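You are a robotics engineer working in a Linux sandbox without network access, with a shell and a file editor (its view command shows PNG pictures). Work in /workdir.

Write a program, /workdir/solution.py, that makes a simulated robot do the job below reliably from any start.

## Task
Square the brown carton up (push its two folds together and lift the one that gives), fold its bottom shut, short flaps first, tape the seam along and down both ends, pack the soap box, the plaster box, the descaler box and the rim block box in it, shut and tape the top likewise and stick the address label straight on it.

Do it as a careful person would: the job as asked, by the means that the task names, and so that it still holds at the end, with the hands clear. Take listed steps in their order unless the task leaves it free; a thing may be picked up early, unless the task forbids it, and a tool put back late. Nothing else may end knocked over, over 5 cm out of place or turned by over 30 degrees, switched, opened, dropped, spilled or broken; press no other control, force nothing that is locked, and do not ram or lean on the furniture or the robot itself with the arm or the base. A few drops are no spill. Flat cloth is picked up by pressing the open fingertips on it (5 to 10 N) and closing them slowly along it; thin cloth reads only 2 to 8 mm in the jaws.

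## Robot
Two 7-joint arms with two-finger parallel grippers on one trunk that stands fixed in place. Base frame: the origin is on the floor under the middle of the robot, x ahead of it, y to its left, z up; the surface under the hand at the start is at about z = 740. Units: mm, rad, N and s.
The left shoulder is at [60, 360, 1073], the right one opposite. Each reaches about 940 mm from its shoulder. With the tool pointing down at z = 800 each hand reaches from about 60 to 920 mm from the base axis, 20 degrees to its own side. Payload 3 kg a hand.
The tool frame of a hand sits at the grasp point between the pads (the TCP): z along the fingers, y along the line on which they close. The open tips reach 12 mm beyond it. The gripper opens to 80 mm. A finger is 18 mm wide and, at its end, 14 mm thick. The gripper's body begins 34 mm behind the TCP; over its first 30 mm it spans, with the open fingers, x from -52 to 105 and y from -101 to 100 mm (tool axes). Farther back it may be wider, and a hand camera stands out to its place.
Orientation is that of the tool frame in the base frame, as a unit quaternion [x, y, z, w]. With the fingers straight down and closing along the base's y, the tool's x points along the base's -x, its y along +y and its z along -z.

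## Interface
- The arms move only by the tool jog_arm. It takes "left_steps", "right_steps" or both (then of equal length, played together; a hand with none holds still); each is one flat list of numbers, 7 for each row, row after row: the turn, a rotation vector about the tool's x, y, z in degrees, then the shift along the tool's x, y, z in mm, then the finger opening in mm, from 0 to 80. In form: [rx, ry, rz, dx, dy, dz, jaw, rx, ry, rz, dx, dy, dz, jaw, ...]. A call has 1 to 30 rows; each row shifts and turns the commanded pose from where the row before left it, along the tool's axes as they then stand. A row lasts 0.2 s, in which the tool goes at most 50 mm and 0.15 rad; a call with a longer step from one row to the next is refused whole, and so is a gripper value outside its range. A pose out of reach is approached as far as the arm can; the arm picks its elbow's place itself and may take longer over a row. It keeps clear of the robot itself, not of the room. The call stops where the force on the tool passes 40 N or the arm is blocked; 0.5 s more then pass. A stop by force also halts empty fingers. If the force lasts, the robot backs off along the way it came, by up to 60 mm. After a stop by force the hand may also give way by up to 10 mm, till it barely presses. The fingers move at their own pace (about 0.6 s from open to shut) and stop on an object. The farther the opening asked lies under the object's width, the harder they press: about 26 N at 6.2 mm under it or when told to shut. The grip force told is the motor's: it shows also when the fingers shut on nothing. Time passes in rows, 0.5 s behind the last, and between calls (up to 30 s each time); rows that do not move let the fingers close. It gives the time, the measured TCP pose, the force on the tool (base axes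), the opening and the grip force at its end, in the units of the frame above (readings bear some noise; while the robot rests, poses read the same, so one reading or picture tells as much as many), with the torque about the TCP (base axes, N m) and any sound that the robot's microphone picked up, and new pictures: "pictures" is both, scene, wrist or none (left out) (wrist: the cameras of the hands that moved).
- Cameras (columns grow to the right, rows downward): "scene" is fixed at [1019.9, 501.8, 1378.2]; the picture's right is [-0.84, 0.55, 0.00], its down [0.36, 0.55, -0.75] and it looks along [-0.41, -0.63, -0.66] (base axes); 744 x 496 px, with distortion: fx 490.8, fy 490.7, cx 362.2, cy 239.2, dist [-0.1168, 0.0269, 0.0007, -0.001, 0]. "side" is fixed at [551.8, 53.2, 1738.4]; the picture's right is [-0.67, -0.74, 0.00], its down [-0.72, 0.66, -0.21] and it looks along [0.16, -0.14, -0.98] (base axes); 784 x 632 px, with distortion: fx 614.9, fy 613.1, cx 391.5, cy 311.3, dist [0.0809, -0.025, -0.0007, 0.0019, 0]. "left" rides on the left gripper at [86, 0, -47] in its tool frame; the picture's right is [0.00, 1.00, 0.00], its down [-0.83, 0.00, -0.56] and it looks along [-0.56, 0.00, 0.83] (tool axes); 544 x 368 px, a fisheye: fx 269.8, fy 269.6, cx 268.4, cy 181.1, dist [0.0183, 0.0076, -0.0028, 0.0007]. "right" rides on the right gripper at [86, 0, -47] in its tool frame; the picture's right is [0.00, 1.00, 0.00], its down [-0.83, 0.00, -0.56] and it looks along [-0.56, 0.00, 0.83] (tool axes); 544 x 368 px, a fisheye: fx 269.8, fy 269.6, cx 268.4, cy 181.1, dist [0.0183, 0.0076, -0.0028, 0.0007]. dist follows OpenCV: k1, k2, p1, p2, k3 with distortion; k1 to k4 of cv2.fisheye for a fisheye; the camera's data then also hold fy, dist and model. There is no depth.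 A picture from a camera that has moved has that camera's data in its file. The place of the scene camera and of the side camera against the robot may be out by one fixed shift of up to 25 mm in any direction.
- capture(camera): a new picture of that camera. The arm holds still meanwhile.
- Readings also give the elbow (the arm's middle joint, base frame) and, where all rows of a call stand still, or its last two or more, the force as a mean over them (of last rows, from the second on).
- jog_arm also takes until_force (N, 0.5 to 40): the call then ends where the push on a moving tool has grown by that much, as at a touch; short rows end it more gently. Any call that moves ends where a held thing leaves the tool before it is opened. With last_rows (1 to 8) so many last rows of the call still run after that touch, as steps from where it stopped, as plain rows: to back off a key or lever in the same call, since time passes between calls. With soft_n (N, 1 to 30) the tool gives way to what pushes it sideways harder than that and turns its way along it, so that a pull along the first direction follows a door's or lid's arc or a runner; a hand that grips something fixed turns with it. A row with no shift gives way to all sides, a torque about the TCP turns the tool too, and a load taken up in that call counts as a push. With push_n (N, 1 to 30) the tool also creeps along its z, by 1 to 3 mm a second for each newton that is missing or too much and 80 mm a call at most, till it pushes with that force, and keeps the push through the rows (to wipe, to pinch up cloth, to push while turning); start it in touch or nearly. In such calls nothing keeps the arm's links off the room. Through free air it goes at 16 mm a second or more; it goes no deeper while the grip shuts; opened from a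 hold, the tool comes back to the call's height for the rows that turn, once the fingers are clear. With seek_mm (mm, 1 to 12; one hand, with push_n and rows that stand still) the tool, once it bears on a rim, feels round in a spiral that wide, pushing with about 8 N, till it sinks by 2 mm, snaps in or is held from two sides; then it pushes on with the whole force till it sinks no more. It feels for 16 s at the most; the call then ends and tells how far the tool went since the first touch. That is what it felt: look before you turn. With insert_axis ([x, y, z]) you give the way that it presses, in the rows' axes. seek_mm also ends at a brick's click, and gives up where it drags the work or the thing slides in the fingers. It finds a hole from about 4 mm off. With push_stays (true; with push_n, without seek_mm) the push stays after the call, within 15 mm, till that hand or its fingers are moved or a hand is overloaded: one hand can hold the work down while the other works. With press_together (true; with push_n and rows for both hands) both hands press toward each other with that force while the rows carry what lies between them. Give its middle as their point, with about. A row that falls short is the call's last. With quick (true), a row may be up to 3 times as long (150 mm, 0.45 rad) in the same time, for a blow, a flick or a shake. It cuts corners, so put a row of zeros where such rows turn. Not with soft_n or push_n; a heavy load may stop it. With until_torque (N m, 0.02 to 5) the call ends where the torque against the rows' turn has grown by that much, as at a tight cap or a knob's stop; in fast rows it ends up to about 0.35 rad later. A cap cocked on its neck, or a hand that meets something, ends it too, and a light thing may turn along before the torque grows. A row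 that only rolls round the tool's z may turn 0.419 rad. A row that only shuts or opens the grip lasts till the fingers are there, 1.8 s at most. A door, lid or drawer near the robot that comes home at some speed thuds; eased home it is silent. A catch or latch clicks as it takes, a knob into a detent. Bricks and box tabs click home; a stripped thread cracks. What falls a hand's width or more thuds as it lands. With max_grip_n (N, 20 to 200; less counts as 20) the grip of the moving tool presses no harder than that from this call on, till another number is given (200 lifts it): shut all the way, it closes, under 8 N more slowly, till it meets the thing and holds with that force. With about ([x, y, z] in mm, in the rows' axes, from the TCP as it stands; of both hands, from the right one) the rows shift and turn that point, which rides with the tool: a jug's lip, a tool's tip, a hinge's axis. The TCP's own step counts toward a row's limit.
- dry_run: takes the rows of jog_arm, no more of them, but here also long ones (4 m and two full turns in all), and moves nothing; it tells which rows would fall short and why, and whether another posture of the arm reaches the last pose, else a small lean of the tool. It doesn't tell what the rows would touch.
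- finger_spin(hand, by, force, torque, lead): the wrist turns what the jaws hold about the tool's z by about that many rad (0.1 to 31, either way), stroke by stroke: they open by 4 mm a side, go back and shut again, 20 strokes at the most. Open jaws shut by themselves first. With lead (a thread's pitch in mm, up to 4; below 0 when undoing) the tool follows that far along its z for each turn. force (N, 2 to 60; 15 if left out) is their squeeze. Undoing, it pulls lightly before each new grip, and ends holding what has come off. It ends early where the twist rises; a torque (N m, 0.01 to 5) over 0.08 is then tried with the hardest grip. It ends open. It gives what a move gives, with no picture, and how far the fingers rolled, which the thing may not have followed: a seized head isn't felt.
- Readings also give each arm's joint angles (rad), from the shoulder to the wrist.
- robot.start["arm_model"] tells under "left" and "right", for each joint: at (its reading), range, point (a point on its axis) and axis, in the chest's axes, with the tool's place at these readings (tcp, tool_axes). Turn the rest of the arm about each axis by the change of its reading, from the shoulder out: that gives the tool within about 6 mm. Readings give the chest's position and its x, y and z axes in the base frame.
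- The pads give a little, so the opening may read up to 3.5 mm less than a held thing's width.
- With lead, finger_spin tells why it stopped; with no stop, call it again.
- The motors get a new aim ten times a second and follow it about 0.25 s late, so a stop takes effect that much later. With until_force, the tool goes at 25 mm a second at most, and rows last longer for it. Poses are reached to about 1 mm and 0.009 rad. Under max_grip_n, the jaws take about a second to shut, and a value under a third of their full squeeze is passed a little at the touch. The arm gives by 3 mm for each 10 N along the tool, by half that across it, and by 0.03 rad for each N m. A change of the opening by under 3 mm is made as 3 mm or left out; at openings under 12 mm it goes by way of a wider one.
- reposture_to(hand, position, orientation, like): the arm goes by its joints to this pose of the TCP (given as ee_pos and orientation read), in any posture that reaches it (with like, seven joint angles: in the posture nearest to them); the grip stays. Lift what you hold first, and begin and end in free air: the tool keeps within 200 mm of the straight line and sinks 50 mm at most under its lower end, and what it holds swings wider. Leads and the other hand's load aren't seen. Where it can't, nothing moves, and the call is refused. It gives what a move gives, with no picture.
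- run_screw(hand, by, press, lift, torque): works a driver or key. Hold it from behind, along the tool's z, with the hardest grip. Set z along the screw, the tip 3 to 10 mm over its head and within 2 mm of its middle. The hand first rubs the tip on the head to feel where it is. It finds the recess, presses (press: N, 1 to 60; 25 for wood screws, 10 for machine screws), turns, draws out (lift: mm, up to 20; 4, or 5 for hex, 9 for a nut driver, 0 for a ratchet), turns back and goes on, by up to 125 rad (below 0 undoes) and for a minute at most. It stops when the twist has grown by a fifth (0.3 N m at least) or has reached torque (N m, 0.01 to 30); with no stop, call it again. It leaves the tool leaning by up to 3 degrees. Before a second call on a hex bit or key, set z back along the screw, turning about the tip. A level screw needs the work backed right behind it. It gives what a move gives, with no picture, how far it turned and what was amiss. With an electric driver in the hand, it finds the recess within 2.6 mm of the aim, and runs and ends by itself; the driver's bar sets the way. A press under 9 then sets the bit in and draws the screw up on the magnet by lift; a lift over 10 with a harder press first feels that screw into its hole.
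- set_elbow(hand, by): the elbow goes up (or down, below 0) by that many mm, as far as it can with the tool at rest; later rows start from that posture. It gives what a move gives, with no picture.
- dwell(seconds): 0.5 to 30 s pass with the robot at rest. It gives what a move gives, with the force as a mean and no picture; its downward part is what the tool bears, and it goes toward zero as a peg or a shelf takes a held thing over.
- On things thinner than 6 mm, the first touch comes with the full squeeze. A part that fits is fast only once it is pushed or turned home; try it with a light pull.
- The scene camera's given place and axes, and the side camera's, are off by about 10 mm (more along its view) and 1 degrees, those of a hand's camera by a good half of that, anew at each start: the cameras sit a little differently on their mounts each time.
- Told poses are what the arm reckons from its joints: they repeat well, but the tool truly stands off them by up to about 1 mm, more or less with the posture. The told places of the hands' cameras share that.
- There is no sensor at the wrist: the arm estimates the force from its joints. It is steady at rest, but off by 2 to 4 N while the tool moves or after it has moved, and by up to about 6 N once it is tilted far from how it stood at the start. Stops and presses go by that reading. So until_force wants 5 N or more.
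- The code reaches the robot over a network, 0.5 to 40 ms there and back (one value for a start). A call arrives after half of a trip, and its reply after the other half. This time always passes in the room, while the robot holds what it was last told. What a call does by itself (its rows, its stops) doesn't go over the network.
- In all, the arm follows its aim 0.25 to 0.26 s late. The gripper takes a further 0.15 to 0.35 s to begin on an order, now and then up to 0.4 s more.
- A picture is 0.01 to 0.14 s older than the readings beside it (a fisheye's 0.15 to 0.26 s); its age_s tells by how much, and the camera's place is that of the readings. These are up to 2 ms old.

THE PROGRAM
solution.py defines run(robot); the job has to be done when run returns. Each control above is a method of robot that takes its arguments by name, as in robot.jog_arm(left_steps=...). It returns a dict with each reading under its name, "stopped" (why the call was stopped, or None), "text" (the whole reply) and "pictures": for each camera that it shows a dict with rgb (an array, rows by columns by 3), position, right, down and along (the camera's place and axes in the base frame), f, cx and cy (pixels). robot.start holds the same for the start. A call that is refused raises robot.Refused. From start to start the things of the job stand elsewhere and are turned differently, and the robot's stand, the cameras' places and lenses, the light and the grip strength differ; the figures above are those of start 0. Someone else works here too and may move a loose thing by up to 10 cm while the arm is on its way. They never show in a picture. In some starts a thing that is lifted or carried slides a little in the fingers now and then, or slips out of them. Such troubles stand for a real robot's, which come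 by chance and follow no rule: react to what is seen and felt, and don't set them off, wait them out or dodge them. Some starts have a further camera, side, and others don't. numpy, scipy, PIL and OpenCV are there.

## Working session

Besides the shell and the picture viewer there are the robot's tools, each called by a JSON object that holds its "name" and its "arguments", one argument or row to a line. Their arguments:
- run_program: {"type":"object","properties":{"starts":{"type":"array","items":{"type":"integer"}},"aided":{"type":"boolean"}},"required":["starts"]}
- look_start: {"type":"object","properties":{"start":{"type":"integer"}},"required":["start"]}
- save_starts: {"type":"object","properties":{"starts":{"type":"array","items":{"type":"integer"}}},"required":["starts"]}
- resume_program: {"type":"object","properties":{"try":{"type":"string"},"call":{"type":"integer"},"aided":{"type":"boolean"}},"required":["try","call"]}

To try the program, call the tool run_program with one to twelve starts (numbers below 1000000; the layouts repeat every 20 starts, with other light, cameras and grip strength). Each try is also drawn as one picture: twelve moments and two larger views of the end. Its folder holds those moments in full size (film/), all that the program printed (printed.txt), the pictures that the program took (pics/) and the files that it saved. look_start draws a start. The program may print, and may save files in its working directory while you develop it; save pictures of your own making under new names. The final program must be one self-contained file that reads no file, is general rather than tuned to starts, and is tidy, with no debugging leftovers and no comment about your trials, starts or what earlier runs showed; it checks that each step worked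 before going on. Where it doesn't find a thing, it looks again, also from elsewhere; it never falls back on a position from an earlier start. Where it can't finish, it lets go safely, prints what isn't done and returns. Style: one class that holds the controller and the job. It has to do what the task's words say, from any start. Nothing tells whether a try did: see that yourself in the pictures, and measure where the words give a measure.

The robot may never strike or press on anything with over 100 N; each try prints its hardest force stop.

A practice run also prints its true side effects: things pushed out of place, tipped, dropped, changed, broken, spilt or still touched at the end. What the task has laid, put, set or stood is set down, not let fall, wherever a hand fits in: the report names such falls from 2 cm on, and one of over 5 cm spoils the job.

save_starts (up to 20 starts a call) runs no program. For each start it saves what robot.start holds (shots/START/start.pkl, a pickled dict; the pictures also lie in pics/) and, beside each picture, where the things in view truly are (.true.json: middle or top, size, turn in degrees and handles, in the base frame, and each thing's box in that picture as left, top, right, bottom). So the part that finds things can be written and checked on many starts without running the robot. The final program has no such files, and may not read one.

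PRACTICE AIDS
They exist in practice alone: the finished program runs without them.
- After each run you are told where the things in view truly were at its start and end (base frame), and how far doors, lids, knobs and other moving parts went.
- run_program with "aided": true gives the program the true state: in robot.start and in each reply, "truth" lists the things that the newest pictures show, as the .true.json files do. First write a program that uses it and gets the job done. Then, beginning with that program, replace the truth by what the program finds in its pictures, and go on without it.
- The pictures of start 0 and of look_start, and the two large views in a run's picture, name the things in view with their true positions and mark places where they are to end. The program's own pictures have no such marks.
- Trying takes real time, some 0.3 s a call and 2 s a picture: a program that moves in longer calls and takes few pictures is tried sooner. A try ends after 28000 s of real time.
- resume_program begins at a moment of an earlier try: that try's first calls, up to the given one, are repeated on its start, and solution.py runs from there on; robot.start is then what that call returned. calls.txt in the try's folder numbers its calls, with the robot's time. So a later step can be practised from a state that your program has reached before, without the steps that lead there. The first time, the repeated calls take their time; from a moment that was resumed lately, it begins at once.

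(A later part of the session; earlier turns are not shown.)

```bash
cd /workdir; cat src/a_geom.py; cat src/z_run.py; cat build.sh; cat rv.py; cat k7.py; cat mkstate.py
```

```text
"""Erect, tape, pack and label a carton with two arms, seeing through the hand cameras.

Lengths are in mm and angles in degrees.  A pose is (position, rotation matrix, jaw opening).
"""
import math
import re
from contextlib import suppress
from functools import partial
from itertools import combinations, product
from types import SimpleNamespace

import cv2
import numpy as np
from scipy.ndimage import gaussian_filter1d
from scipy.optimize import least_squares
from scipy.spatial.transform import Rotation

X, Y, Z = np.eye(3)
HANDS = ('left', 'right')


def vec(*values):
    return np.array(values, float)


def sin(degrees):
    return math.sin(math.radians(degrees))


def cos(degrees):
    return math.cos(math.radians(degrees))


def norm(v):
    return float(np.linalg.norm(v))


def unit(v):
    return v / np.linalg.norm(v, axis=-1, keepdims=True)


def wrap(degrees, period=360):
    return (degrees + period / 2) % period - period / 2


def from_rotvec(v):
    return cv2.Rodrigues(np.asarray(v, float))[0]


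def to_rotvec(matrix):
    return Rotation.from_matrix(matrix).as_rotvec()


def rot(axis, degrees):
    return from_rotvec(unit(axis) * math.radians(degrees))


def frame(z, x):
    """The rotation with this z axis whose x axis is nearest to x."""
    z = unit(z)
    x = unit(x - z * (x @ z))
    return np.column_stack([x, np.cross(z, x), z])


def moved(pose, shift):
    return (pose[0] + shift, *pose[1:])


DOWN = frame(-Z, -X)


# ---------------------------------------------------------------- hand cameras

def project(view, points):
    """Pixels of points of the room in a fisheye view; those far off its axis land outside."""
    c = (points - view.origin) @ view.axes
    radius = np.hypot(c[..., 0], c[..., 1]) + 1e-9
    t = np.arctan2(radius, c[..., 2])
    t2, k = t * t, view.dist
    bent = np.where(t < 1.4, t * (1 + t2 * (k[0] + t2 * (k[1] + t2 * (k[2] + t2 * k[3])))), 9.0)
    return c[..., :2] * (bent / radius)[..., None] * view.focal + view.centre


def camera_rays(view, pixels):
    """Unit rays through pixels, in the camera's own axes."""
    xy = (pixels - view.centre) / view.focal
    bent = np.linalg.norm(xy, axis=-1, keepdims=True) + 1e-9
    t, k = bent, view.dist
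    for _ in range(6):
        t2 = t * t
        t = bent / (1 + t2 * (k[0] + t2 * (k[1] + t2 * (k[2] + t2 * k[3]))))
    return np.concatenate([xy / bent * np.sin(t), np.cos(t)], axis=-1)


def remount(view, mount):
    """Place a view by its told pose and the error of its camera's mount (turn, then shift)."""
    origin, axes = view.told
    view.origin = origin + axes @ mount[3:]
    view.axes = axes @ from_rotvec(np.radians(mount[:3]))


def make_view(picture, tool, mount):
    u, _, vt = np.linalg.svd(np.column_stack([picture['right'], picture['down'], picture['along']]))
    view = SimpleNamespace(
        told=(vec(*picture['position']), u @ vt), tool=tool, rgb=np.ascontiguousarray(picture['rgb']),
        focal=vec(picture['f'], picture['fy']), centre=vec(picture['cx'], picture['cy']), dist=picture['dist'])
    remount(view, mount)
    view.free = free_pixels(view)
    return view


def free_pixels(view):
    """Mask of the pixels that show neither the camera's own hand nor the rim of its lens."""
    height, width = view.rgb.shape[:2]
    grid = np.stack(np.meshgrid(np.arange(width), np.arange(height)), axis=-1)
    mask = (np.linalg.norm(grid - view.centre, axis=-1) < 1.08 * view.focal[0]).astype(np.uint8)
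    position, axes, jaw = view.tool
    half = jaw / 2
    parts = [((-35, 35), (-105, 105), (-60, -30))]
    for side in (-1, 1):
        parts.append(((-13, 13), (side * (half - 4), side * (half + 19)), (-14, 16)))
        parts.append(((-15, 15), (side * (half + 2), side * (half + 31)), (-40, -6)))
    for part in parts:
        corners = np.array(list(product(part[0], np.linspace(*part[1], 7), part[2])))
        pixels = np.clip(project(view, position + corners @ axes.T), -2000, 2000)
        if part is parts[0]:
            pixels = pixels[corners[:, 2] > -40]
            outline = np.vstack([pixels[7:], [[width * 2, height * 2], [-width, height * 2]]])
            cv2.fillPoly(mask, [outline.astype(np.int32)], 0)
        else:
            cv2.fillConvexPoly(mask, cv2.convexHull(pixels.astype(np.int32)), 0)
    mask[:2] = mask[-2:] = mask[:, :2] = mask[:, -2:] = 0
    return mask

    # ------------------------------------------------------------ the job

    def withdraw(self):
        """Back both hands off what they touch, put back what they hold, and bring them to rest."""
        ups = {}
        for hand in HANDS:
            position, axes, _ = self.pose(hand)
            self.aim[hand] = position, axes, self.aim[hand][2]
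            if hand == 'left' or not self.holds(hand):
                stretched = self.reply[hand + '_joint angles'][3] < 0.9
                inward = 40 * stretched * unit((SHOULDER[hand] - position) * (1, 1, 0))
                back = position - 20 * axes[:, 2] + inward
                ups[hand] = (vec(*(back + inward)[:2], max(back[2], self.table + 300, (self.rim or 0) + 120)),)
                with suppress(RuntimeError):
                    self.move(**{hand: [(back,), ups[hand]]}, step=15)
        self.move(**ups, step=15)
        if self.holds('left'):
            self.move([moved(self.taken_from[:2], height * Z) for height in (220, 20)], step=25)
            self.move(self.taken_from[:2], step=4, until_force=10)
            self.wait('left', 4, self.taken_from[2])
            self.move(moved(self.taken_from, 220 * Z))
        if self.holds('right'):
            self.return_gun()
        self.rest(*HANDS)

    def attempt(self, step, tries):
        """Try a step until it works, and tell whether it did."""
        for tried in range(tries):
            try:
                if tried:
                    self.withdraw()
                if tried and self.carton is not None:
                    self.review()
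                step()
                return True
            except (RuntimeError, ValueError, self.robot.Refused) as trouble:
                print('Trouble:', trouble)
                self.note('TROUBLE', str(trouble))
        with suppress(RuntimeError, self.robot.Refused):
            self.withdraw()
        return False

    def steps(self):
        """What is to be done, how, and how often that may be tried."""
        def closing(end):
            return [('fold the short %s flaps' % end, self.fold_short_flaps, 3),
                    ('fold the long %s flaps' % end, self.fold_long_flaps, 3), ('tape the ' + end, self.tape, 6)]

        return [('look over the table', self.survey, 2), ('square the carton up', self.square_up, 4),
                *closing('bottom'), ('turn the carton over', self.turn_over, 2),
                *[('pack the ' + name, partial(self.pack_on_pile if i else self.pack_at_end, name), 6)
                  for i, name in enumerate(BOXES)],
                ('slide the carton out', self.slide_out, 3), *closing('top'),
                ('put the tape gun back', self.tidy_gun, 3), ('peel the label', self.peel_label, 3),
                ('stick the label on', self.lay_label, 1)]

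    def run(self):
        steps = self.steps()
        while steps and self.attempt(*steps[0][1:]):
            steps.pop(0)
        print('Not done: ' + ', '.join(name for name, *_ in steps) if steps else 'The job is done.')


def run(robot):
    CartonJob(robot).run()
#!/bin/bash
# build.sh final | build.sh [end=N] [from=TRY_startS:STEP] [side=1] [extra=file]
cd /workdir; cat src/*.py > solution.py
[ "$1" = final ] && sed -i -E "/self\.note\(|gun_truth\(/d" solution.py
[ "$1" = final ] || python3 - "$@" <<'EOP'
import sys,pickle
D=dict(a.split('=') for a in sys.argv[1:]); out={k:int(v) for k,v in D.items() if k in('end','side','tries')}
if 'from' in D:
    t,s=D['from'].split(':'); st=pickle.load(open(f'runs/{t}/states.pkl','rb'))[int(s)]; out['state']=pickle.dumps(st); print('resume',t,'call',st[1])
open('solution.py','a').write(open('dev.py').read()+f'\nDEV={out!r}\n'+(open(D['extra']).read() if 'extra' in D else ''))
EOP
python3 -c "import ast;ast.parse(open('solution.py').read())"
# views from the saved pictures of a run
from k1 import *
import json,glob,os
from PIL import Image
CAM=np.column_stack([(0,1,0),unit(V(-0.83,0,-0.56)),unit(V(-0.56,0,0.83))])
def load(f,jaw=80,mount=np.zeros(6)):
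    d=json.load(open(f[:-4]+'.json')); d['rgb']=np.array(Image.open(f).convert('RGB'))
    u,_,vt=np.linalg.svd(np.column_stack([d['right'],d['down'],d['along']])); R=u@vt@CAM.T
    return make_view(d,(vec(*d['position'])-R@V(86,0,-47),R,jaw),mount)
def calib(run):
    p=f'/workdir/runs/{run}/calib.pkl'
    if not os.path.exists(p):
        M,G={},{}
        for h in HANDS:
            fs=[f for f in sorted(glob.glob(f'/workdir/runs/{run}/pics/*_{h}.png')) if not os.path.basename(f).startswith('000')][:6]
            vs=[load(f) for f in fs]; M[h],n=find_mount(vs); G[h]=table_colour(vs,740)
        pickle.dump((M,G),open(p,'wb'))
    return pickle.load(open(p,'rb'))
def view(run,name,jaw=80):
    M,G=calib(run); h=name.split('_')[1]; v=load(f'/workdir/runs/{run}/pics/{name}.png',jaw,M[h]); develop(v,G[h]); return v
def draw(v,parts,out=None):
    im=v.rgb.copy(); _,px,n,sd=visible_edges(parts,v)
    for a,s in zip(px,sd): im[int(a[1]+.5),int(a[0]+.5)]=(255,0,0) if s else (0,255,255)
    if out: Image.fromarray(im).save(out)
    return im
from rv import *
import sys
def find(views,table=740):
    found=[]
    for (height, turn), back in product(GUN_STANCES, (0, 180)):
        model = resting_gun(table, height, turn)
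        guess = spot(views, 'red', (128, 24), table + height + 11, (520, 1080, -940, -140))
        if guess is not None:
            place, _ = fit(model, guess - (0, 0, back), (12, 12, 8), views, GUN_COLOUR)
            found.append((*judge(model, place, views, GUN_COLOUR), place, model(place)))
            print(height,back,np.round(found[-1][:2],2),place)
    return max(found,key=lambda e:e[0])
if __name__=='__main__':
    vs=[view(sys.argv[1],n+'_right') for n in sys.argv[2:]]
    b=find(vs)
    Image.fromarray(np.hstack([cv2.resize(draw(v,b[3]),None,fx=1.5,fy=1.5,interpolation=0) for v in vs[-2:]])).save('v/a.png')
# mkstate.py RUN step call x y heading rim lower : fake a dev state for a final run
from rv import *
import sys
run=sys.argv[1]; step,call=map(int,sys.argv[2:4]); x,y,h,rim,lower=map(float,sys.argv[4:9]); flaps=[float(v) for v in sys.argv[9:13]] or [90]*4
M,G=calib(run); p=f'runs/{run}/states.pkl'; S=pickle.load(open(p,'rb')) if os.path.exists(p) else {}
S[step]=(step,call,dict(mount=M,ground=G,rim=rim,lower_flaps=lower,carton=vec(x,y,h,90,*flaps)))
pickle.dump(S,open(p,'wb'))
```

```bash
cd /workdir; cat src/b_vision.py
```

```text
def features(view):
    grey = cv2.cvtColor(view.rgb, cv2.COLOR_RGB2GRAY)
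    found, codes = cv2.SIFT_create(contrastThreshold=0.01, edgeThreshold=8).detectAndCompute(grey, view.free)
    rays = camera_rays(view, np.array([point.pt for point in found]) - 0.25)
    return rays, np.sqrt(codes / codes.sum(axis=1, keepdims=True))


def matched_rays(views):
    """For each pair of views, the rays to the details that both of them show."""
    found = [features(view) for view in views]
    pairs = []
    for i, j in combinations(range(len(views)), 2):
        (rays_i, codes_i), (rays_j, codes_j) = found[i], found[j]
        planes = unit(np.cross(rays_i @ views[i].axes.T, views[j].origin - views[i].origin))
        likeness = np.where(np.abs(planes @ views[j].axes @ rays_j.T) < 0.08, codes_i @ codes_j.T, 0)
        best = np.argsort(-likeness, axis=1)[:, :2]
        rows = np.arange(len(best))
        apart = np.sqrt(np.maximum(2 - 2 * likeness[rows[:, None], best], 0))
        sure = (apart[:, 0] < np.minimum(0.5, 0.75 * apart[:, 1])) & (likeness.argmax(axis=0)[best[:, 0]] == rows)
        pairs.append((views[i], views[j], rays_i[sure], rays_j[best[sure, 0]]))
    return pairs


def find_mount(views):
    """The mount error that makes the views of one camera agree, and how many details then do."""
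    pairs = matched_rays(views)

    def misfit(mount):
        for view in views:
            remount(view, mount)
        errors = []
        for first, second, rays_1, rays_2 in pairs:
            rays_1, rays_2 = rays_1 @ first.axes.T, rays_2 @ second.axes.T
            base = second.origin - first.origin
            plane_1, plane_2 = np.cross(rays_1, base), np.cross(rays_2, base)
            scale = first.focal[0] / np.sqrt((plane_1 ** 2 + plane_2 ** 2).sum(axis=1))
            errors.append(scale * (plane_1 * rays_2).sum(axis=1))
        return np.concatenate(errors + [mount[:3], mount[3:] / 15])

    mount = np.zeros(6)
    for pixels in (4, 1.5, 0.5):
        mount = least_squares(misfit, mount, loss='cauchy', f_scale=pixels, x_scale=[1, 1, 1, 6, 6, 6]).x
    return mount, int((np.abs(misfit(mount)) < 1).sum())


# ---------------------------------------------------------------- colours and edges

# Hues as log(red / green) and log(blue / green) against the table's, and how far off they may be.
HUES = {'brown': (0.38, -0.49, 24), 'red': (1.0, -0.2, 22), 'purple': (0.6, 0.21, 26), 'green': (-0.29, -0.44, 35),
        'blue': (-0.25, 0.29, 35), 'yellow': (0.27, -0.95, 15), 'red or orange': (0.65, -0.5, 55)}


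def ramp(value, none, full):
    return np.clip((value - none) / (full - none), 0, 1)


def lookup(image, pixels):
    """Values of an image at pixels of any shape, zero outside it."""
    flat = pixels.reshape(-1, pixels.shape[-2], 2).astype(np.float32)
    return cv2.remap(image, flat, None, cv2.INTER_LINEAR).reshape(pixels.shape[:-1] + image.shape[2:])


def log_colours(view):
    """Two hue channels and the brightness."""
    red, green, blue = cv2.split(np.log(cv2.GaussianBlur(view.rgb.astype(np.float32), (0, 0), 0.7) + 8))
    return cv2.merge([red - green, blue - green, (red + green + blue) / 3])


def table_colour(views, table):
    """The commonest colour in the table's plane."""
    grid = np.stack(np.meshgrid(np.arange(580, 1000, 10), np.arange(-650, 400, 10), [table]), axis=-1)[:, :, 0]
    pixels = [project(view, grid) for view in views]
    colours = np.vstack([lookup(log_colours(view), at)[lookup(view.free, at) > 0] for view, at in zip(views, pixels)])
    counts, us, vs = np.histogram2d(colours[:, 0], colours[:, 1], bins=100, range=((-1, 1), (-1, 1)))
    i, j = np.unravel_index(cv2.GaussianBlur(counts, (0, 0), 1).argmax(), counts.shape)
    return np.median(colours[np.hypot(colours[:, 0] - us[i], colours[:, 1] - vs[j]) < 0.08], axis=0)


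def develop(view, ground):
    """Add the colours against the table's, and the edges (by twice their angle), to a view."""
    view.colours = log_colours(view) - np.float32(ground)
    weighted = view.colours * np.float32([1.5, 1.5, 1])
    gx, gy = cv2.Sobel(weighted, -1, 1, 0, scale=1 / 8), cv2.Sobel(weighted, -1, 0, 1, scale=1 / 8)
    xx, xy, yy = (gx * gx).sum(axis=2), (gx * gy).sum(axis=2), (gy * gy).sum(axis=2)
    strongest = cv2.dilate(xx + yy, np.ones((5, 5), np.uint8)) + 0.025 ** 2
    view.edges = cv2.merge([(xx - yy) / strongest, 2 * xy / strongest]) * view.free[..., None]
    view.tints = {}


def tint(view, colour):
    """How surely each pixel has this colour, from 0 to 1."""
    if colour not in view.tints:
        u, v, light = cv2.split(view.colours)
        if colour == 'white':
            sure = ramp(light, -0.15, 0.2) * ramp(np.hypot(u - 0.15, v + 0.12), 0.17, 0.1)
        else:
            u0, v0, spread = HUES[colour]
            along = (u * u0 + v * v0) / (u0 * u0 + v0 * v0)
            off = np.abs(np.degrees(np.arctan2(u * v0 - v * u0, u * u0 + v * v0)))
            sure = ramp(along, 0.58 if colour == 'brown' else 0.4, 0.8) * ramp(off, spread, 0.6 * spread)
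        view.tints[colour] = sure.astype(np.float32)
    return view.tints[colour]


def seen_share(views, images, points):
    """For each point the mean of the images over the views that show it, and the number of these."""
    total, count = 0, 0
    for view, image in zip(views, images):
        pixels = project(view, points)
        shown = lookup(view.free, pixels) > 0
        total, count = total + shown * lookup(image, pixels), count + shown
    return total / np.maximum(count, 1), count


# ---------------------------------------------------------------- fitting solid models to views
# A model turns a vector of parameters into parts: (shape, position, axes).

def block(size, tinted=True, spacing=9):
    half = np.array(size, float) / 2
    points, tangents = [], []
    for axis in np.flatnonzero(half > 3):
        count = math.ceil(2 * half[axis] / spacing)
        for step, first, second in product((np.arange(count) + 0.5) / count * 2 - 1, (-1, 1), (-1, 1)):
            points.append(np.insert([float(first), second], axis, step) * half)
            tangents.append(np.eye(3)[axis])
    return SimpleNamespace(points=np.array(points), tangents=np.array(tangents), tinted=tinted,
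                           normals=np.vstack([np.eye(3), -np.eye(3)]), offsets=np.r_[half, half])


def cylinder(radius, height, tinted=True):
    turn = np.linspace(0, 2 * np.pi, 40, endpoint=False)
    out = np.column_stack([np.cos(turn), np.sin(turn), 0 * turn])
    return SimpleNamespace(points=np.vstack([radius * out + side * height / 2 * Z for side in (1, -1)]),
                           tangents=np.tile(np.cross(Z, out), (2, 1)), tinted=tinted,
                           normals=np.vstack([out, Z, -Z]), offsets=np.r_[[radius] * 40, height / 2, height / 2])


def first_hit(parts, origin, rays):
    """How far each ray goes before it meets a part, and whether that part has the model's colour."""
    distance, tinted = np.full(len(rays), np.inf), np.zeros(len(rays))
    for shape, position, axes in parts:
        normals = shape.normals @ axes.T
        speed = rays @ normals.T + 1e-12
        reach = (shape.offsets - normals @ (origin - position)) / speed
        enter = np.where(speed < 0, reach, -np.inf).max(axis=1)
        hit = (enter > 0) & (enter < np.where(speed > 0, reach, np.inf).min(axis=1)) & (enter < distance)
        distance[hit], tinted[hit] = enter[hit], shape.tinted
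    return distance, tinted


def edge_points(parts):
    return np.vstack([position + shape.points @ axes.T for shape, position, axes in parts])


def visible_edges(parts, view):
    """The edge points that a view shows: numbers, pixels, normals, and the side that the colour is on."""
    points = edge_points(parts)
    pixels = project(view, points)
    along = project(view, points + np.vstack([shape.tangents @ axes.T for shape, _, axes in parts])) - pixels
    away = np.linalg.norm(points - view.origin, axis=1)
    shown = np.flatnonzero((lookup(view.free, pixels) > 0) & (np.linalg.norm(along, axis=1) * away > 60))
    distance, _ = first_hit(parts, view.origin, unit(points[shown] - view.origin))
    shown = shown[distance > away[shown] - 0.7]
    normals = unit(along[shown][:, ::-1] * [1, -1])
    sides = [first_hit(parts, view.origin, camera_rays(view, pixels[shown] + step * normals) @ view.axes.T)[1]
             for step in (1.2, -1.2)]
    return shown, pixels[shown], normals, sides[0] - sides[1]


def evidence(view, colour, pixels, normals, sides, offsets):
    """How much the picture looks like the model's edge, at these offsets across each edge point."""
    across = pixels[:, None] + normals[:, None] * offsets[:, None]
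    doubled = np.column_stack([normals[:, 0] ** 2 - normals[:, 1] ** 2, 2 * normals[:, 0] * normals[:, 1]])
    edge = np.maximum((lookup(view.edges, across) * doubled[:, None]).sum(axis=2), 0)
    image, step = tint(view, colour), 2.5 * normals[:, None]
    change = sides[:, None] * (lookup(image, across + step) - lookup(image, across - step))
    return edge * np.where(sides[:, None] == 0, 0.5, 0.4 + 1.6 * np.maximum(change, 0))


def judge(model, params, views, colour):
    """The net support for a model's edges, and the share of its outline that is really there."""
    support, outline = 0, []
    parts = model(params)
    for view in views:
        _, pixels, normals, sides = visible_edges(parts, view)
        if len(pixels):
            found = evidence(view, colour, pixels, normals, sides, np.linspace(-1.5, 1.5, 5)).max(axis=1)
            support += (found - np.where(sides == 0, 0.15, 0.6)).sum()
            outline += list(found[sides != 0] > 0.6)
    return support, sum(outline) / (len(outline) + 5)


def refine(model, params, span, views, colour):
    """The best parameters within about this span, with the model's motion taken as linear."""
    parts = model(params)
    free = np.flatnonzero(span)
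    nudged = np.array([edge_points(model(params + 0.1 * span * np.eye(len(span))[i])) for i in free])
    seen = [(view, *visible_edges(parts, view)) for view in views]
    seen = [entry for entry in seen if len(entry[1])]
    if not seen:
        return params
    slopes = np.hstack([10 * ((project(view, nudged[:, shown]) - pixels) * normals).sum(axis=2)
                        for view, shown, pixels, normals, _ in seen])
    reach = np.clip(2 * np.percentile(np.linalg.norm(slopes, axis=0), 90), 4, 70)
    offsets = np.linspace(-reach, reach, 161)
    profiles = np.vstack([evidence(view, colour, *edges, offsets) for view, _, *edges in seen])
    profiles = gaussian_filter1d(profiles, 4, axis=1)
    profiles[:, [0, -1]] = 0
    profiles /= profiles.max(axis=1).mean() + 1e-6
    rows, random = np.arange(len(profiles)), np.random.default_rng(0)
    trials = random.uniform(-1, 1, (1500, len(free))) * random.uniform(0, 1, (1500, 1)) ** 0.3
    for width in (0.2, 0.12, 0.07, 0.04, 0.02, 0):
        columns = np.clip(np.rint(80 + trials @ slopes * (80 / reach)), 0, 160).astype(int)
        order = np.argsort((trials ** 2).sum(axis=1) - profiles[rows, columns].sum(axis=1))
        best = trials[order[:12]]
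        changed = random.random((360, len(free))) < max(0.5, 1 / len(free))
        trials = np.vstack([best, np.repeat(best, 30, axis=0) + changed * random.normal(0, width, changed.shape)])
    result = params.copy()
    result[free] += best.mean(axis=0) * span[free]
    return result


def fit(model, guess, span, views, colour, scan=()):
    """Fit a model to views from a guess; gives its parameters and the share of its outline found.

    The parameters named in scan move few edges, and are also tried one by one over their whole span.
    """
    params, span = np.array(guess, float), np.array(span, float)
    for scale in (1, 0.4, 0.15, 0.08):
        params = refine(model, params, span * scale, views, colour)
        for i in scan if scale == 0.15 else ():
            values = np.r_[params[i], guess[i] + np.arange(-span[i], span[i] + 1, 2.5)]
            trials = np.where(np.arange(len(span)) == i, values[:, None], params)
            params = max(trials, key=lambda p: judge(model, p, views, colour)[0])
    return params, judge(model, params, views, colour)[1]


def spot(views, colour, size, height, area):
    """Where a level rectangle of this colour lies in an area (x, x, y, y): x, y and the long side's heading."""
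    xs, ys = np.arange(area[0], area[1], 4.0), np.arange(area[2], area[3], 4.0)
    grid = np.stack(np.meshgrid(xs, ys, [height], indexing='ij'), axis=-1)[:, :, 0]
    share, _ = seen_share(views, [tint(view, colour) for view in views], grid)
    steps = 4.0 * np.arange(-int(math.hypot(*size) / 8 + 4), int(math.hypot(*size) / 8 + 4) + 1)
    best = (-1, None)
    for heading in range(0, 180, 6):
        long = np.abs(steps[:, None] * cos(heading) + steps * sin(heading)) - size[0] / 2
        short = np.abs(steps * cos(heading) - steps[:, None] * sin(heading)) - size[1] / 2
        outside = np.maximum(long, short)
        inner, rim = outside <= 0, (outside > 0) & (outside < 14)
        score = cv2.filter2D(share.astype(np.float32), -1, inner / inner.sum() - 0.7 * rim / rim.sum(),
                             borderType=cv2.BORDER_CONSTANT)
        i, j = np.unravel_index(score.argmax(), score.shape)
        if score[i, j] > best[0]:
            best = (score[i, j], vec(xs[i], ys[j], heading))
    return best[1] if best[0] > 0.2 else None


# ---------------------------------------------------------------- the things of the job

LENGTH, WIDTH, HEIGHT, FLAP, BOARD = 240, 170, 101, 86, 3.5
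BOXES = {'rim block box': ('yellow', (88, 50, 32)), 'descaler box': ('blue', (80, 48, 34)),
         'plaster box': ('green', (90, 52, 26)), 'soap box': ('purple', (85, 54, 30))}
FLAP_STAGES = (0, 0, 0, 0), (0, 65, 0, 65), (0, 88, 40, 88), (42, 88, 35, 88), (90, 90, 90, 90)
LABEL, PINCH, FEEDER_HEIGHT = (114, 76, 1), 17, 75
GUN_HEIGHT, GUN_GRASP, ROLLER = 29, vec(43, 0, -3), vec(230, -34.5, 0)
GUN_STANCES = ((GUN_HEIGHT, np.eye(3)), (GUN_HEIGHT, rot(X, 180)),
               (18, rot(Y, -7) @ rot(X, 90)), (32, rot(Y, -20) @ rot(X, -90)))
GUN_COLOUR, GUN_HAND = 'red or orange', rot(Y, -15) @ DOWN

WALLS = [block((side, BOARD, HEIGHT)) for side in (LENGTH, WIDTH)]
FLAPS = [block((side, BOARD, FLAP)) for side in (LENGTH - 6, WIDTH - 6)]
HANDLE, STRIP = block((127.5, 20.6, 30), spacing=6), block((103, 1, 48), spacing=3)
ROLL, HUB, WHEEL = cylinder(53.5, 48), cylinder(36.5, 49.5), cylinder(12, 48)
FEEDER, TABLE = block((144, 120, FEEDER_HEIGHT + 2)), block((2000, 2000, 40), spacing=500)
PALM, CAMERA, FINGER = block((62, 202, 70)), block((160, 50, 80)), block((18, 16, 46))
WRIST, FOREARM = cylinder(52, 120), cylinder(46, 150)


def carton_parts(centre, axes, corner, upper, lower):
    """Walls and flaps round the third axis; corner is 90 when square.

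    The flaps are folded in by the angles given, in the order right, far, left, near.
    """
    along, across, up = axes.T
    slant = cos(corner) * along + sin(corner) * across
    folds = [centre + s * LENGTH / 2 * along + t * WIDTH / 2 * slant for s, t in ((-1, -1), (1, -1), (1, 1), (-1, 1))]
    parts = []
    for i, run in enumerate((along, slant, -along, -slant)):
        inward = np.cross(up, run)
        middle = (folds[i] + folds[(i + 1) % 4]) / 2 - BOARD / 2 * inward
        parts.append((WALLS[i % 2], middle, np.column_stack([run, inward, up])))
        for end, angle in ((1, upper[i]), (-1, lower[i])):
            out = end * cos(angle) * up + sin(angle) * inward
            hinge = middle + end * (HEIGHT / 2 - BOARD * (i % 2)) * up
            parts.append((FLAPS[i % 2], hinge + FLAP / 2 * out, np.column_stack([run, np.cross(out, run), out])))
    return parts


def lying_model(table):
    """The carton lying on a long wall: that wall's x, y and heading, and the angle of its corner."""
    def model(p):
        along = rot(Z, p[2]) @ X
        centre = vec(p[0], p[1], table + BOARD) + WIDTH / 2 * (cos(p[3]) * along + sin(p[3]) * Z)
        return carton_parts(centre, np.column_stack([along, Z, np.cross(along, Z)]), p[3], [0] * 4, [0] * 4)
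    return model


def standing_model(rim, lower):
    """The carton standing on end: x, y, heading, the angle of its corner and its upper flaps' angles."""
    def model(p):
        return carton_parts(vec(p[0], p[1], rim - HEIGHT / 2), rot(Z, p[2]), p[3], p[4:8], [lower] * 4)
    return model


def level_model(size, z):
    """A block that lies level with its middle at this height: x, y and heading."""
    shape = block(size, spacing=5)
    return lambda p: [(shape, vec(p[0], p[1], z), rot(Z, p[2]))]


def gun_parts(position, axes):
    """The tape gun, from the middle of its handle: x to the nose, y to the roll, z along the roll's axis."""
    roll = position + axes @ vec(124, 25.6, 0)
    return [(HANDLE, position, axes), (ROLL, roll, axes), (HUB, roll, axes), (WHEEL, position + axes @ ROLLER, axes),
            (STRIP, position + axes @ vec(195, 5, 0), axes @ rot(Z, -62))]


def resting_gun(table, height, turn):
    """The tape gun on the table, flat or on an edge: its handle's x, y and heading."""
    return lambda p: gun_parts(vec(p[0], p[1], table + height), rot(Z, p[2]) @ turn)


def gap(first, second):
    """About how far two lists of parts are apart; below zero where they overlap."""
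    return min((((points - position) @ axes) @ shape.normals.T - shape.offsets).max(axis=1).min()
               for points, parts in ((edge_points(first), second), (edge_points(second), first))
               for shape, position, axes in parts)
```

```bash
cd /workdir; cat src/c_motion.py; cat dev.py; cat k1.py | head -20; cat seqp.py
```

```text
def touching(point, axes, jaw, corner=0.0):
    """The pose that brings the finger tips, at this offset along the tool's x, to a point."""
    return point - axes @ vec(corner, 0, TIP), axes, jaw


def pressing(point, axes):
    """The pose that brings the lowest edge of the shut fingers to a point."""
    return touching(point - axes @ (vec(9, 14, 0) * np.sign(np.round(-axes[2], 1))), axes, 0)


def looking(x, y, z, yaw=0, pitch=0, roll=0):
    return vec(x, y, z), rot(Z, yaw) @ rot(Y, -pitch) @ rot(X, roll) @ DOWN, 80


def tipping(way, height):
    """How the top of a thing this high moves, near its front edge, while it tips over this way."""
    top = height * Z - 7 * way
    return [rot(np.cross(Z, way), angle) @ top - top for angle in (12, 24, 36, 48)]


def leanings(leans, ways, spins):
    """Hands that point down, leaning by these angles toward these headings and spun about the vertical."""
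    return [rot(Z, way) @ rot(Y, -lean) @ rot(Z, spin - way) @ DOWN for lean, way, spin in product(leans, ways, spins)]


def arm_room(hand, pose, others):
    """How much an arm has to spare at a pose, in reach and in room beside these other parts."""
    position, axes, jaw = pose
    places = ((PALM, (0, 0, -69)), (CAMERA, (28, 0, -74)), (WRIST, (0, 0, -170)),
              (FINGER, (0, jaw / 2 + 8, -11)), (FINGER, (0, -jaw / 2 - 8, -11)))
    parts = [(shape, position + axes @ offset, axes) for shape, offset in places]
    flange = position - 207 * axes[:, 2]
    link = frame(axes[:, 2], flange - SHOULDER[hand])
    joint = flange - 88 * link[:, 0]
    parts.append((FOREARM, joint + 30 * link[:, 1], link @ rot(X, 90)))
    return min(WRIST_REACH - norm(joint - SHOULDER[hand]), gap(parts, others))


def riding_flaps(half, rest, last):
    """Shift, height and opening of a hand whose fingers take two opposite flaps down without sliding.

    The flaps' folds are at -half and half, and they stand at the angles rest.
    """
    tracks = []
    for start in rest:
        radius = min(FLAP - 1, (half - 40 + BOARD * cos(start)) / sin(start))
        angles = np.radians(np.linspace(90, min(start, 89), 20))
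        sines, cosines = np.sin(angles), np.cos(angles)
        tracks.append((radius * cosines + BOARD * sines, radius * sines - BOARD * cosines))
    top = max(heights[-1] for heights, _ in tracks)
    for height in np.linspace(top + 12, last, int(top / 4) + 5):
        first, second = (np.interp(height + 2, *track) for track in tracks)
        yield (first - second) / 2, height, float(np.clip(2 * half - first - second, 22, 80))


TIP = 12
SHOULDER, WRIST_REACH = {'left': vec(60, 360, 1073), 'right': vec(60, -360, 1073)}, 706
WORK_PLACE = vec(680, -183, -19)
LEANING = {'left': leanings((15, 25), range(0, -121, -15), range(-150, 31, 15)),
           'right': leanings((15, 30, 42), (0, -25, 25, -50, 50), (0, -45, 45, -90, 90, -135, 135))}
HOME = {'left': vec(600, 90, 320), 'right': vec(600, -420, 320)}
POSTURE = {'left': (0.35, 0.2, 0.15, 1.9, 0, 1, 0.5), 'right': (-0.05, 0.2, -0.05, 1.9, 0, 1, -0.1)}
RIGHT_ELBOW_OUT = -0.7, 0.25, 0.65, 1.95, 0.7, 1, -0.1


class CartonJob:
    """The two arms, their cameras and the steps of the job; a step that fails raises RuntimeError."""

    def __init__(self, robot):
        self.robot = robot
        self.reply = robot.start
        self.aim = {hand: self.pose(hand) for hand in HANDS}
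        self.mount = {hand: np.zeros(6) for hand in HANDS}
        self.ground = {}
        self.heard = []
        self.table = 740.0
        self.lying = None
        self.carton = None
        self.rim = None
        self.lower_flaps = 0
        self.gun_place = None
        self.gun_hold = None
        self.gun_width = None
        self.taped = False
        self.label = None
        self.taken_from = None
        self.carried = None
        self.packed = {}

    # ------------------------------------------------------------ moving

    def pose(self, hand):
        axes = Rotation.from_quat(self.reply[hand + '_orientation']).as_matrix()
        return vec(*self.reply[hand + '_ee_pos']), axes, float(np.clip(self.reply[hand + '_gripper_width'], 0, 80))

    def force(self, hand):
        return vec(*self.reply[hand + '_ft_force'])

    def move(self, left=None, right=None, step=40, turn=7.5, **options):
        """Take the hands through poses together, by at most step and turn a row.

        What a pose leaves out stays as it is.  Tells whether the end was reached; only a move with
        until_force may stop early.
        """
        routes = {hand: route if isinstance(route, list) else [route]
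                  for hand, route in zip(HANDS, (left, right)) if route is not None}
        paths = {hand: [self.aim[hand]] for hand in routes}
        for leg in range(max(map(len, routes.values()))):
            legs = {}
            for hand, route in routes.items():
                start, given = paths[hand][-1], route[min(leg, len(route) - 1)]
                end = [old if new is None else new for old, new in zip(start, (*given, None, None, None))]
                legs[hand] = start, end[0] - start[0], to_rotvec(start[1].T @ end[1]), end[2]
            count = math.ceil(max(max(norm(shift) / step, math.degrees(norm(twist)) / turn, 1)
                                  for _, shift, twist, _ in legs.values()) - 1e-6)
            for hand, (start, shift, twist, jaw) in legs.items():
                paths[hand] += [(start[0] + part * shift, start[1] @ from_rotvec(part * twist), jaw)
                                for part in np.arange(1, count + 1) / count]
        rows = len(next(iter(paths.values()))) - 1
        return all(self.play({hand: path[first:first + 31] for hand, path in paths.items()}, options)
                   for first in range(0, rows, 30))

    def move_both(self, pairs, **options):
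        return self.move([pair[0] for pair in pairs], [pair[1] for pair in pairs], **options)

    def play(self, paths, options):
        steps = {}
        for hand, path in paths.items():
            rows = [np.r_[np.degrees(to_rotvec(a[1].T @ b[1])), a[1].T @ (b[0] - a[0]), b[2]]
                    for a, b in zip(path, path[1:])]
            steps[hand + '_steps'] = np.concatenate(rows).tolist()
        self.reply = self.robot.jog_arm(**steps, **options)
        text, stopped = self.reply['text'], self.reply['stopped']
        self.heard += [line for line in text.splitlines() if line.startswith('heard')]
        short = re.search(r'out of reach.*?row (\d+).*?short by ([\d.]+) mm and ([\d.]+) rad', text)
        for hand, path in paths.items():
            self.aim[hand] = (*self.pose(hand)[:2], path[-1][2]) if short or stopped else path[-1]
        if stopped and 'until_force' not in options:
            raise RuntimeError(stopped)
        if short and (float(short[2]) > 10 or float(short[3]) > 0.08):
            raise RuntimeError('a pose was out of reach')
        left_over = {hand: path[int(short[1]) + 1:] for hand, path in paths.items()} if short and not stopped else {}
        return self.move(**left_over, **options) if any(left_over.values()) else not stopped

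    def wait(self, hand, rows, jaw=None, **options):
        self.move(**{hand: [(None, None, jaw)] * rows}, **options)

    def shut(self, hand, width, newtons):
        """Shut a hand gently on a thing of this width, and tell whether that is then between the fingers."""
        for jaw in (width + 5, width + 1.5, 0):
            if not self.move(**{hand: [(None, None, jaw)] * 5}, until_force=40, max_grip_n=newtons):
                self.wait(hand, 5, jaw)
        return abs(self.pose(hand)[2] - width + 1) < 5

    def holds(self, hand):
        return self.aim[hand][2] == 0 and self.pose(hand)[2] > 10

    def trim(self, *hands):
        """In free air: let the next move make up for how far these hands stand off their aim."""
        for hand in hands:
            (position, axes, _), (aimed, aimed_axes, jaw) = self.pose(hand), self.aim[hand]
            twist = from_rotvec(0.7 * to_rotvec(aimed_axes.T @ axes))
            self.aim[hand] = aimed + 0.8 * (position - aimed), aimed_axes @ twist, jaw

    def let_down(self, hand, route):
        """Take a hand slowly into a narrow place."""
        if not self.move(**{hand: route}, step=5, until_force=14):
            raise RuntimeError('the %s hand stopped on its way down' % hand)

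    def stroke(self, hand, point, shifts, others, newtons=6):
        """Press the shut fingers on a point of a thing's top and take that through these shifts.

        The hand leans so as to keep clear of the other parts.
        """
        def room(pose):
            return min(20, *(arm_room(hand, moved(pose, shift), others) for shift in [0, *shifts]))

        pose = max((pressing(point, axes) for axes in LEANING[hand]), key=room)
        self.note('leaning', room(pose), pose[1][:, 2], pose[1][:, 0])
        self.move(**{hand: [moved(pose, 200 * Z)] * 5}, max_grip_n=200)
        self.let_down(hand, moved(pose, 65 * Z))
        self.trim(hand)
        self.let_down(hand, moved(pose, 10 * Z))
        self.move(**{hand: moved(pose, -8 * Z)}, step=2, until_force=newtons)
        touch = moved(self.aim[hand], -Z)
        self.move(**{hand: [touch] + [moved(touch, shift) for shift in shifts]}, step=5)
        self.move(**{hand: [moved(self.aim[hand], height * Z) for height in (20, 220)]})

    def repose(self, hand, posture):
        """In free air: bring an arm's joints near this posture, while its hand stays where it is."""
        position, axes, jaw = self.aim[hand]
        if np.abs(vec(*self.reply[hand + '_joint angles']) - posture).max() > 0.4:
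            self.reply = self.robot.reposture_to(hand=hand, position=position.tolist(), like=list(posture),
                                                 orientation=Rotation.from_matrix(axes).as_quat().tolist())
            self.aim[hand] = (*self.pose(hand)[:2], jaw)

    def rest(self, *hands):
        """Bring hands, which must have a free way, to their places over the table, with the elbows up."""
        poses = {hand: (HOME[hand] + self.table * Z, DOWN, 80) for hand in hands}
        self.move(**poses)
        for hand in hands:
            self.repose(hand, POSTURE[hand])
        self.trim(*hands)

    # ------------------------------------------------------------ seeing

    def look(self, *hands):
        self.move(**{hand: self.aim[hand] for hand in hands}, pictures='wrist')
        views = [make_view(self.reply['pictures'][hand], self.pose(hand), self.mount[hand]) for hand in hands]
        for hand, view in zip(hands, views):
            if hand in self.ground:
                develop(view, self.ground[hand])
        return views

    def survey(self):
        """Look over the table from all sides, which tells how the cameras sit and how they show colours."""
        self.rest(*HANDS)
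        views = {hand: [] for hand in HANDS}
        for left, right in (((560, 120, 1000, 0, 0), (560, -400, 1000, 0, 0)),
                            ((640, 260, 980, -55, -5), (660, -200, 980, -55, -5)),
                            ((700, 130, 1010, 0, -28), (700, -400, 1010, 0, -28)),
                            ((640, 20, 980, 50, 0), (640, -560, 980, 55, 0)),
                            ((640, 100, 900, 0, 22), (660, -400, 900, 0, 22)),
                            ((600, 100, 960, -20, 0, -25), (620, -420, 960, 20, 0, 25))):
            self.move(looking(*left), looking(*right))
            for hand, view in zip(HANDS, self.look(*HANDS)):
                views[hand].append(view)
        for hand in HANDS:
            self.mount[hand], agreeing = find_mount(views[hand])
            if agreeing < 60:
                raise RuntimeError('the pictures of the %s hand do not agree' % hand)
            self.ground[hand] = table_colour(views[hand], self.table)
        self.rest(*HANDS)


# ======================= development harness (not part of the final file)
import sys, pickle, traceback
from PIL import Image, ImageDraw
LOG = open('log.txt', 'w'); TRUTH = {}; NOW = {'n': 0, 'k': 0}
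def log(*a): print(*a, file=LOG, flush=True)
def fm(v, n=0): return ','.join(f'{x:.{n}f}' for x in np.ravel(v))
def caller():
    f = sys._getframe(2)
    while f.f_code.co_name in ('play', 'move', 'move_both', '<genexpr>', '<listcomp>', 'wait', 'look', 'call', 'fit'): f = f.f_back
    return f'{f.f_code.co_name}:{f.f_lineno}'
def truth_line():
    T = {n: t for n, (t, k) in TRUTH.items() if k >= NOW['n'] - 1}
    k = lambda n: n[0].replace('b', 'k') + {'wall': 'W', 'bottom': 'B', 'top': 'T'}[n.split()[1]]
    s = ' '.join(sorted((f"{k(n)}{a['now']:.0f}" for n, a in T.items() if 'now' in a), key=lambda x: x[1] + x[0]))
    if 'carton' in T:
        c = T['carton']; s += f" fw={fm(c['centre'])}/{c['yaw']:.0f}/{c['tilt']}"
        if 'back wall' in T: s += ' c=' + fm((vec(*c['centre']) + T['back wall']['centre'])[:2] / 2, 1)
    return s
class Proxy:
    def __init__(s, robot): s.r = robot; s.start = robot.start; s.Refused = robot.Refused; s.job = None
    def __getattr__(s, name):
        def call(**k):
            r = getattr(s.r, name)(**k); NOW['n'] += 1
            if k.get('pictures') and DEV.get('side') and s.start.get('truth') is not None:
                r['truth'] = (r.get('truth') or []) + (s.r.capture(camera='side' if 'side' in s.start['pictures'] else 'scene').get('truth') or []); NOW['n'] += 1
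            for t in r.get('truth') or []: TRUTH[t['name'].replace('brown carton ', '').replace('brown ', '')] = (t, NOW['n'])
            if 'clock' not in r or 'left_ee_pos' not in r: return r
            t = f"[{NOW['n']}] {r['clock']:.0f}s {caller()}" + (' STOP:' + r['stopped'][:110] if r['stopped'] else '')
            for h in HANDS:
                if h + '_steps' in k or k.get('hand') == h:
                    t += f" |{h[0]} {fm(r[h + '_ee_pos'])} F{fm(r[h + '_ft_force'])} w{r[h + '_gripper_width']:.0f} q{fm(r[h + '_joint angles'], 1)}"
            extra = [l for l in r['text'].split('\n') if l and not l.startswith(('clock', 'left_', 'right_', 'left joints', 'right joints', 'chest', 'truth', 'stops so far', 'stopped'))]
            log(t + (' ! ' + ' | '.join(extra)[:200] if extra else '') + ' TR ' + truth_line())
            return r
        return call
real_fit = fit
def fit(model, guess, span, views, colour, scan=()):
    p, q = real_fit(model, guess, span, views, colour, scan); NOW['k'] += 1
    if not caller().startswith(('review', 'find_gun')): log(f"  FIT{NOW['k']} {caller()} {colour} {fm(p, 1)} q{q:.2f} from {fm(guess)}", *[f"{n}={fm(t['centre'])}/{t['yaw']}" for n, (t, k) in TRUTH.items() if k >= NOW['n'] - 1 and n in {'blue': ['descaler box'], 'green': ['plaster box'], 'yellow': ['rim block box'], 'purple': ['soap box'], 'red or orange': ['red tape gun'], 'white': ['address label']}.get(colour, [])], 'TR ' + truth_line() if colour == 'brown' else '')
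    for i, v in enumerate(views[-3:] if sys._getframe(1).f_code.co_name not in ('review', '<listcomp>', 'find_gun') else []):
        im = Image.fromarray(v.rgb); d = ImageDraw.Draw(im); _, px, n, sd = visible_edges(model(p), v)
        for a, s in zip(px, sd): d.point(tuple(a + .5), fill=(255, 0, 0) if s else (0, 255, 255))
        im.save(f"fit{NOW['k']:03d}_{i}.png")
    pickle.dump((guess, span, colour, [{k: x for k, x in vars(v).items() if k not in ('colours', 'edges', 'tints')} | {'ground': (log_colours(v) - v.colours)[0, 0]} for v in views]), open(f"fit{NOW['k']:03d}.pkl", 'wb'))
    return p, q
CartonJob.note = lambda s, *a: log('  NOTE', *[x if isinstance(x, str) else fm(x, 1) for x in a])
def gun_truth(job):
    if not DEV.get("side"): return
    for t in job.robot.r.capture(camera='scene').get('truth') or []:
        if t['name'] == 'red tape gun':
            p, R, _ = job.pose('right'); c, h = R.T @ (vec(*t['centre']) - p), R.T @ (vec(*t['handles'][0]) - p)
            log('  NOTE gun in tool: centre', fm(c, 1), 'handle', fm(h, 1), 'pitch', fm(math.degrees(math.atan2(c[2] - h[2], h[0] - c[0])), 1), 'yaw', t['yaw'], 'tilt', t['tilt'])
    NOW['n'] += 1
def run(robot):
    job = CartonJob(Proxy(robot)); states = {}; first = 0
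    if 'state' in DEV:
        first, NOW['n'], state = pickle.loads(DEV['state']); vars(job).update(state); job.reply = robot.start
    for i, (name, step, tries) in list(enumerate(job.steps()))[first:DEV.get('end', 99)]:
        log('==', i, name)
        try:
            if not job.attempt(step, min(tries, DEV.get('tries', 9))): raise RuntimeError('gave up')
        except Exception as e:
            log('FAILED', traceback.format_exc()[-700:] if not isinstance(e, RuntimeError) else e)
            break
        states[i + 1] = (i + 1, NOW['n'], pickle.loads(pickle.dumps({k: v for k, v in vars(job).items() if k not in ('robot', 'reply')})))
        pickle.dump(states, open('states.pkl', 'wb')); log('== done; resume step', i + 1, 'at call', NOW['n'])
    if 'after' in globals(): after(job)
    job.robot.capture(camera='scene')
import pickle, numpy as np, cv2, math
src=''.join(open(f'/workdir/src/{f}.py').read() for f in ('a_geom','b_vision','c_motion','d_square','e_flaps','f_tape','g_pack','h_label','z_run'))
exec(src); V=vec; exec(open('/workdir/kin.py').read())
np.set_printoptions(precision=2, suppress=True, linewidth=160)
S8=pickle.load(open('/workdir/shots/8/start.pkl','rb')); ARM={h:Arm(S8['arm_model'][h]) for h in HANDS}
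def job(x,y,h,rim):
    j=CartonJob.__new__(CartonJob); j.table=740; j.rim=rim; j.carton=vec(x,y,h,90,90,90,90,90); j.gun_hold=GUN_HAND.T @ -GUN_GRASP, GUN_HAND.T; return j
def manifold(A,p,R,q0,n=60,step=0.08):
    q,e=A.ik(p,R,q0,100,margin=-0.6); out=[q]
    for sgn in (1,-1):
        q=out[0] if sgn==1 else first; first=q.copy(); last=None
        for k in range(n):
            c,S,P,Ax=A.fk(q); J=np.vstack([np.cross(Ax,c-P).T/300,Ax.T]); nv=np.linalg.svd(J)[2][-1]
            if last is None: nv*=sgn*np.sign(nv[0])
            elif nv@last<0: nv=-nv
            last=nv; q,e=A.ik(p,R,q+step*nv,10,margin=-0.6)
            if e>1: break
            out.append(q) if sgn==1 else out.insert(0,q)
    return np.array(out)
def track(h,q,poses,step=25,turn=8):
import sys,glob,json,os
# list the pictures of a run with camera positions (to find steps in a final run)
r=sys.argv[1]; lo,hi=int(sys.argv[2]),int(sys.argv[3])
for f in sorted(glob.glob(f'/workdir/runs/{r}/pics/*.json')):
    n=int(os.path.basename(f)[:3])
    if lo<=n<=hi:
        d=json.load(open(f)); print(os.path.basename(f)[:5]+':%d,%d,%d'%tuple(d['position']),end=' ')
```

```bash
cd /workdir; ls runs/129_start465/pics | grep png | sed -n 1,60p | tr '\n' ' '; cat runs/129_start465/printed.txt; ls runs/129_start443/pics | grep png | tr '\n' ' '
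```

```text
000_left.png 000_right.png 000_scene.png 000_side.png 003_left.png 003_right.png 006_left.png 006_right.png 008_left.png 008_right.png 011_left.png 011_right.png 013_left.png 013_right.png 016_left.png 016_right.png 020_right.png 022_right.png 027_left.png 027_right.png 037_right.png 039_right.png 043_left.png 043_right.png 051_left.png 051_right.png 070_left.png 070_right.png 073_left.png 073_right.png 078_left.png 078_right.png 082_left.png 082_right.png 086_left.png 086_right.png 098_left.png 098_right.png 111_left.png 111_right.png 116_right.png 118_right.png 120_right.png 128_left.png 128_right.png 133_right.png 135_right.png 137_right.png 145_left.png 145_right.png 150_right.png 152_right.png 154_right.png 165_left.png 167_left.png 172_left.png 232_left.png 236_right.png 257_left.png 257_right.png Trouble: the tape gun is no longer there
Trouble: the tape gun is no longer there
Trouble: the rim block box is not between the fingers
Trouble: the tape gun is no longer there
Trouble: the tape gun is no longer there
The job is done.
000_left.png 000_right.png 000_scene.png 000_side.png 003_left.png 003_right.png 006_left.png 006_right.png 008_left.png 008_right.png 011_left.png 011_right.png 013_left.png 013_right.png 016_left.png 016_right.png 019_right.png 022_right.png 027_left.png 027_right.png 036_right.png 038_right.png 042_left.png 042_right.png 051_left.png 051_right.png 069_left.png 069_right.png 072_left.png 072_right.png 077_left.png 077_right.png 081_left.png 081_right.png 085_left.png 085_right.png 097_left.png 097_right.png 111_left.png 111_right.png 116_right.png 118_right.png 120_right.png 131_left.png 133_left.png 139_left.png 198_left.png 201_right.png 220_left.png 220_right.png 225_left.png 227_left.png 232_left.png 240_right.png 249_left.png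 249_right.png 255_left.png 255_right.png 259_left.png 261_left.png 266_left.png 274_right.png 282_left.png 282_right.png 286_left.png 288_left.png 298_left.png 300_left.png 305_left.png 313_right.png 321_left.png 321_right.png 324_left.png 326_left.png 336_left.png 338_left.png 340_left.png 342_left.png 350_left.png 350_right.png 354_left.png 356_left.png 358_left.png 360_left.png 368_left.png 368_right.png 372_left.png 374_left.png 376_left.png 378_left.png 385_left.png 385_right.png 390_left.png 392_left.png 394_left.png 396_left.png 403_left.png 403_right.png 407_left.png 409_left.png 412_left.png 414_left.png 421_left.png 421_right.png 425_left.png 427_left.png 429_left.png 431_left.png 
```

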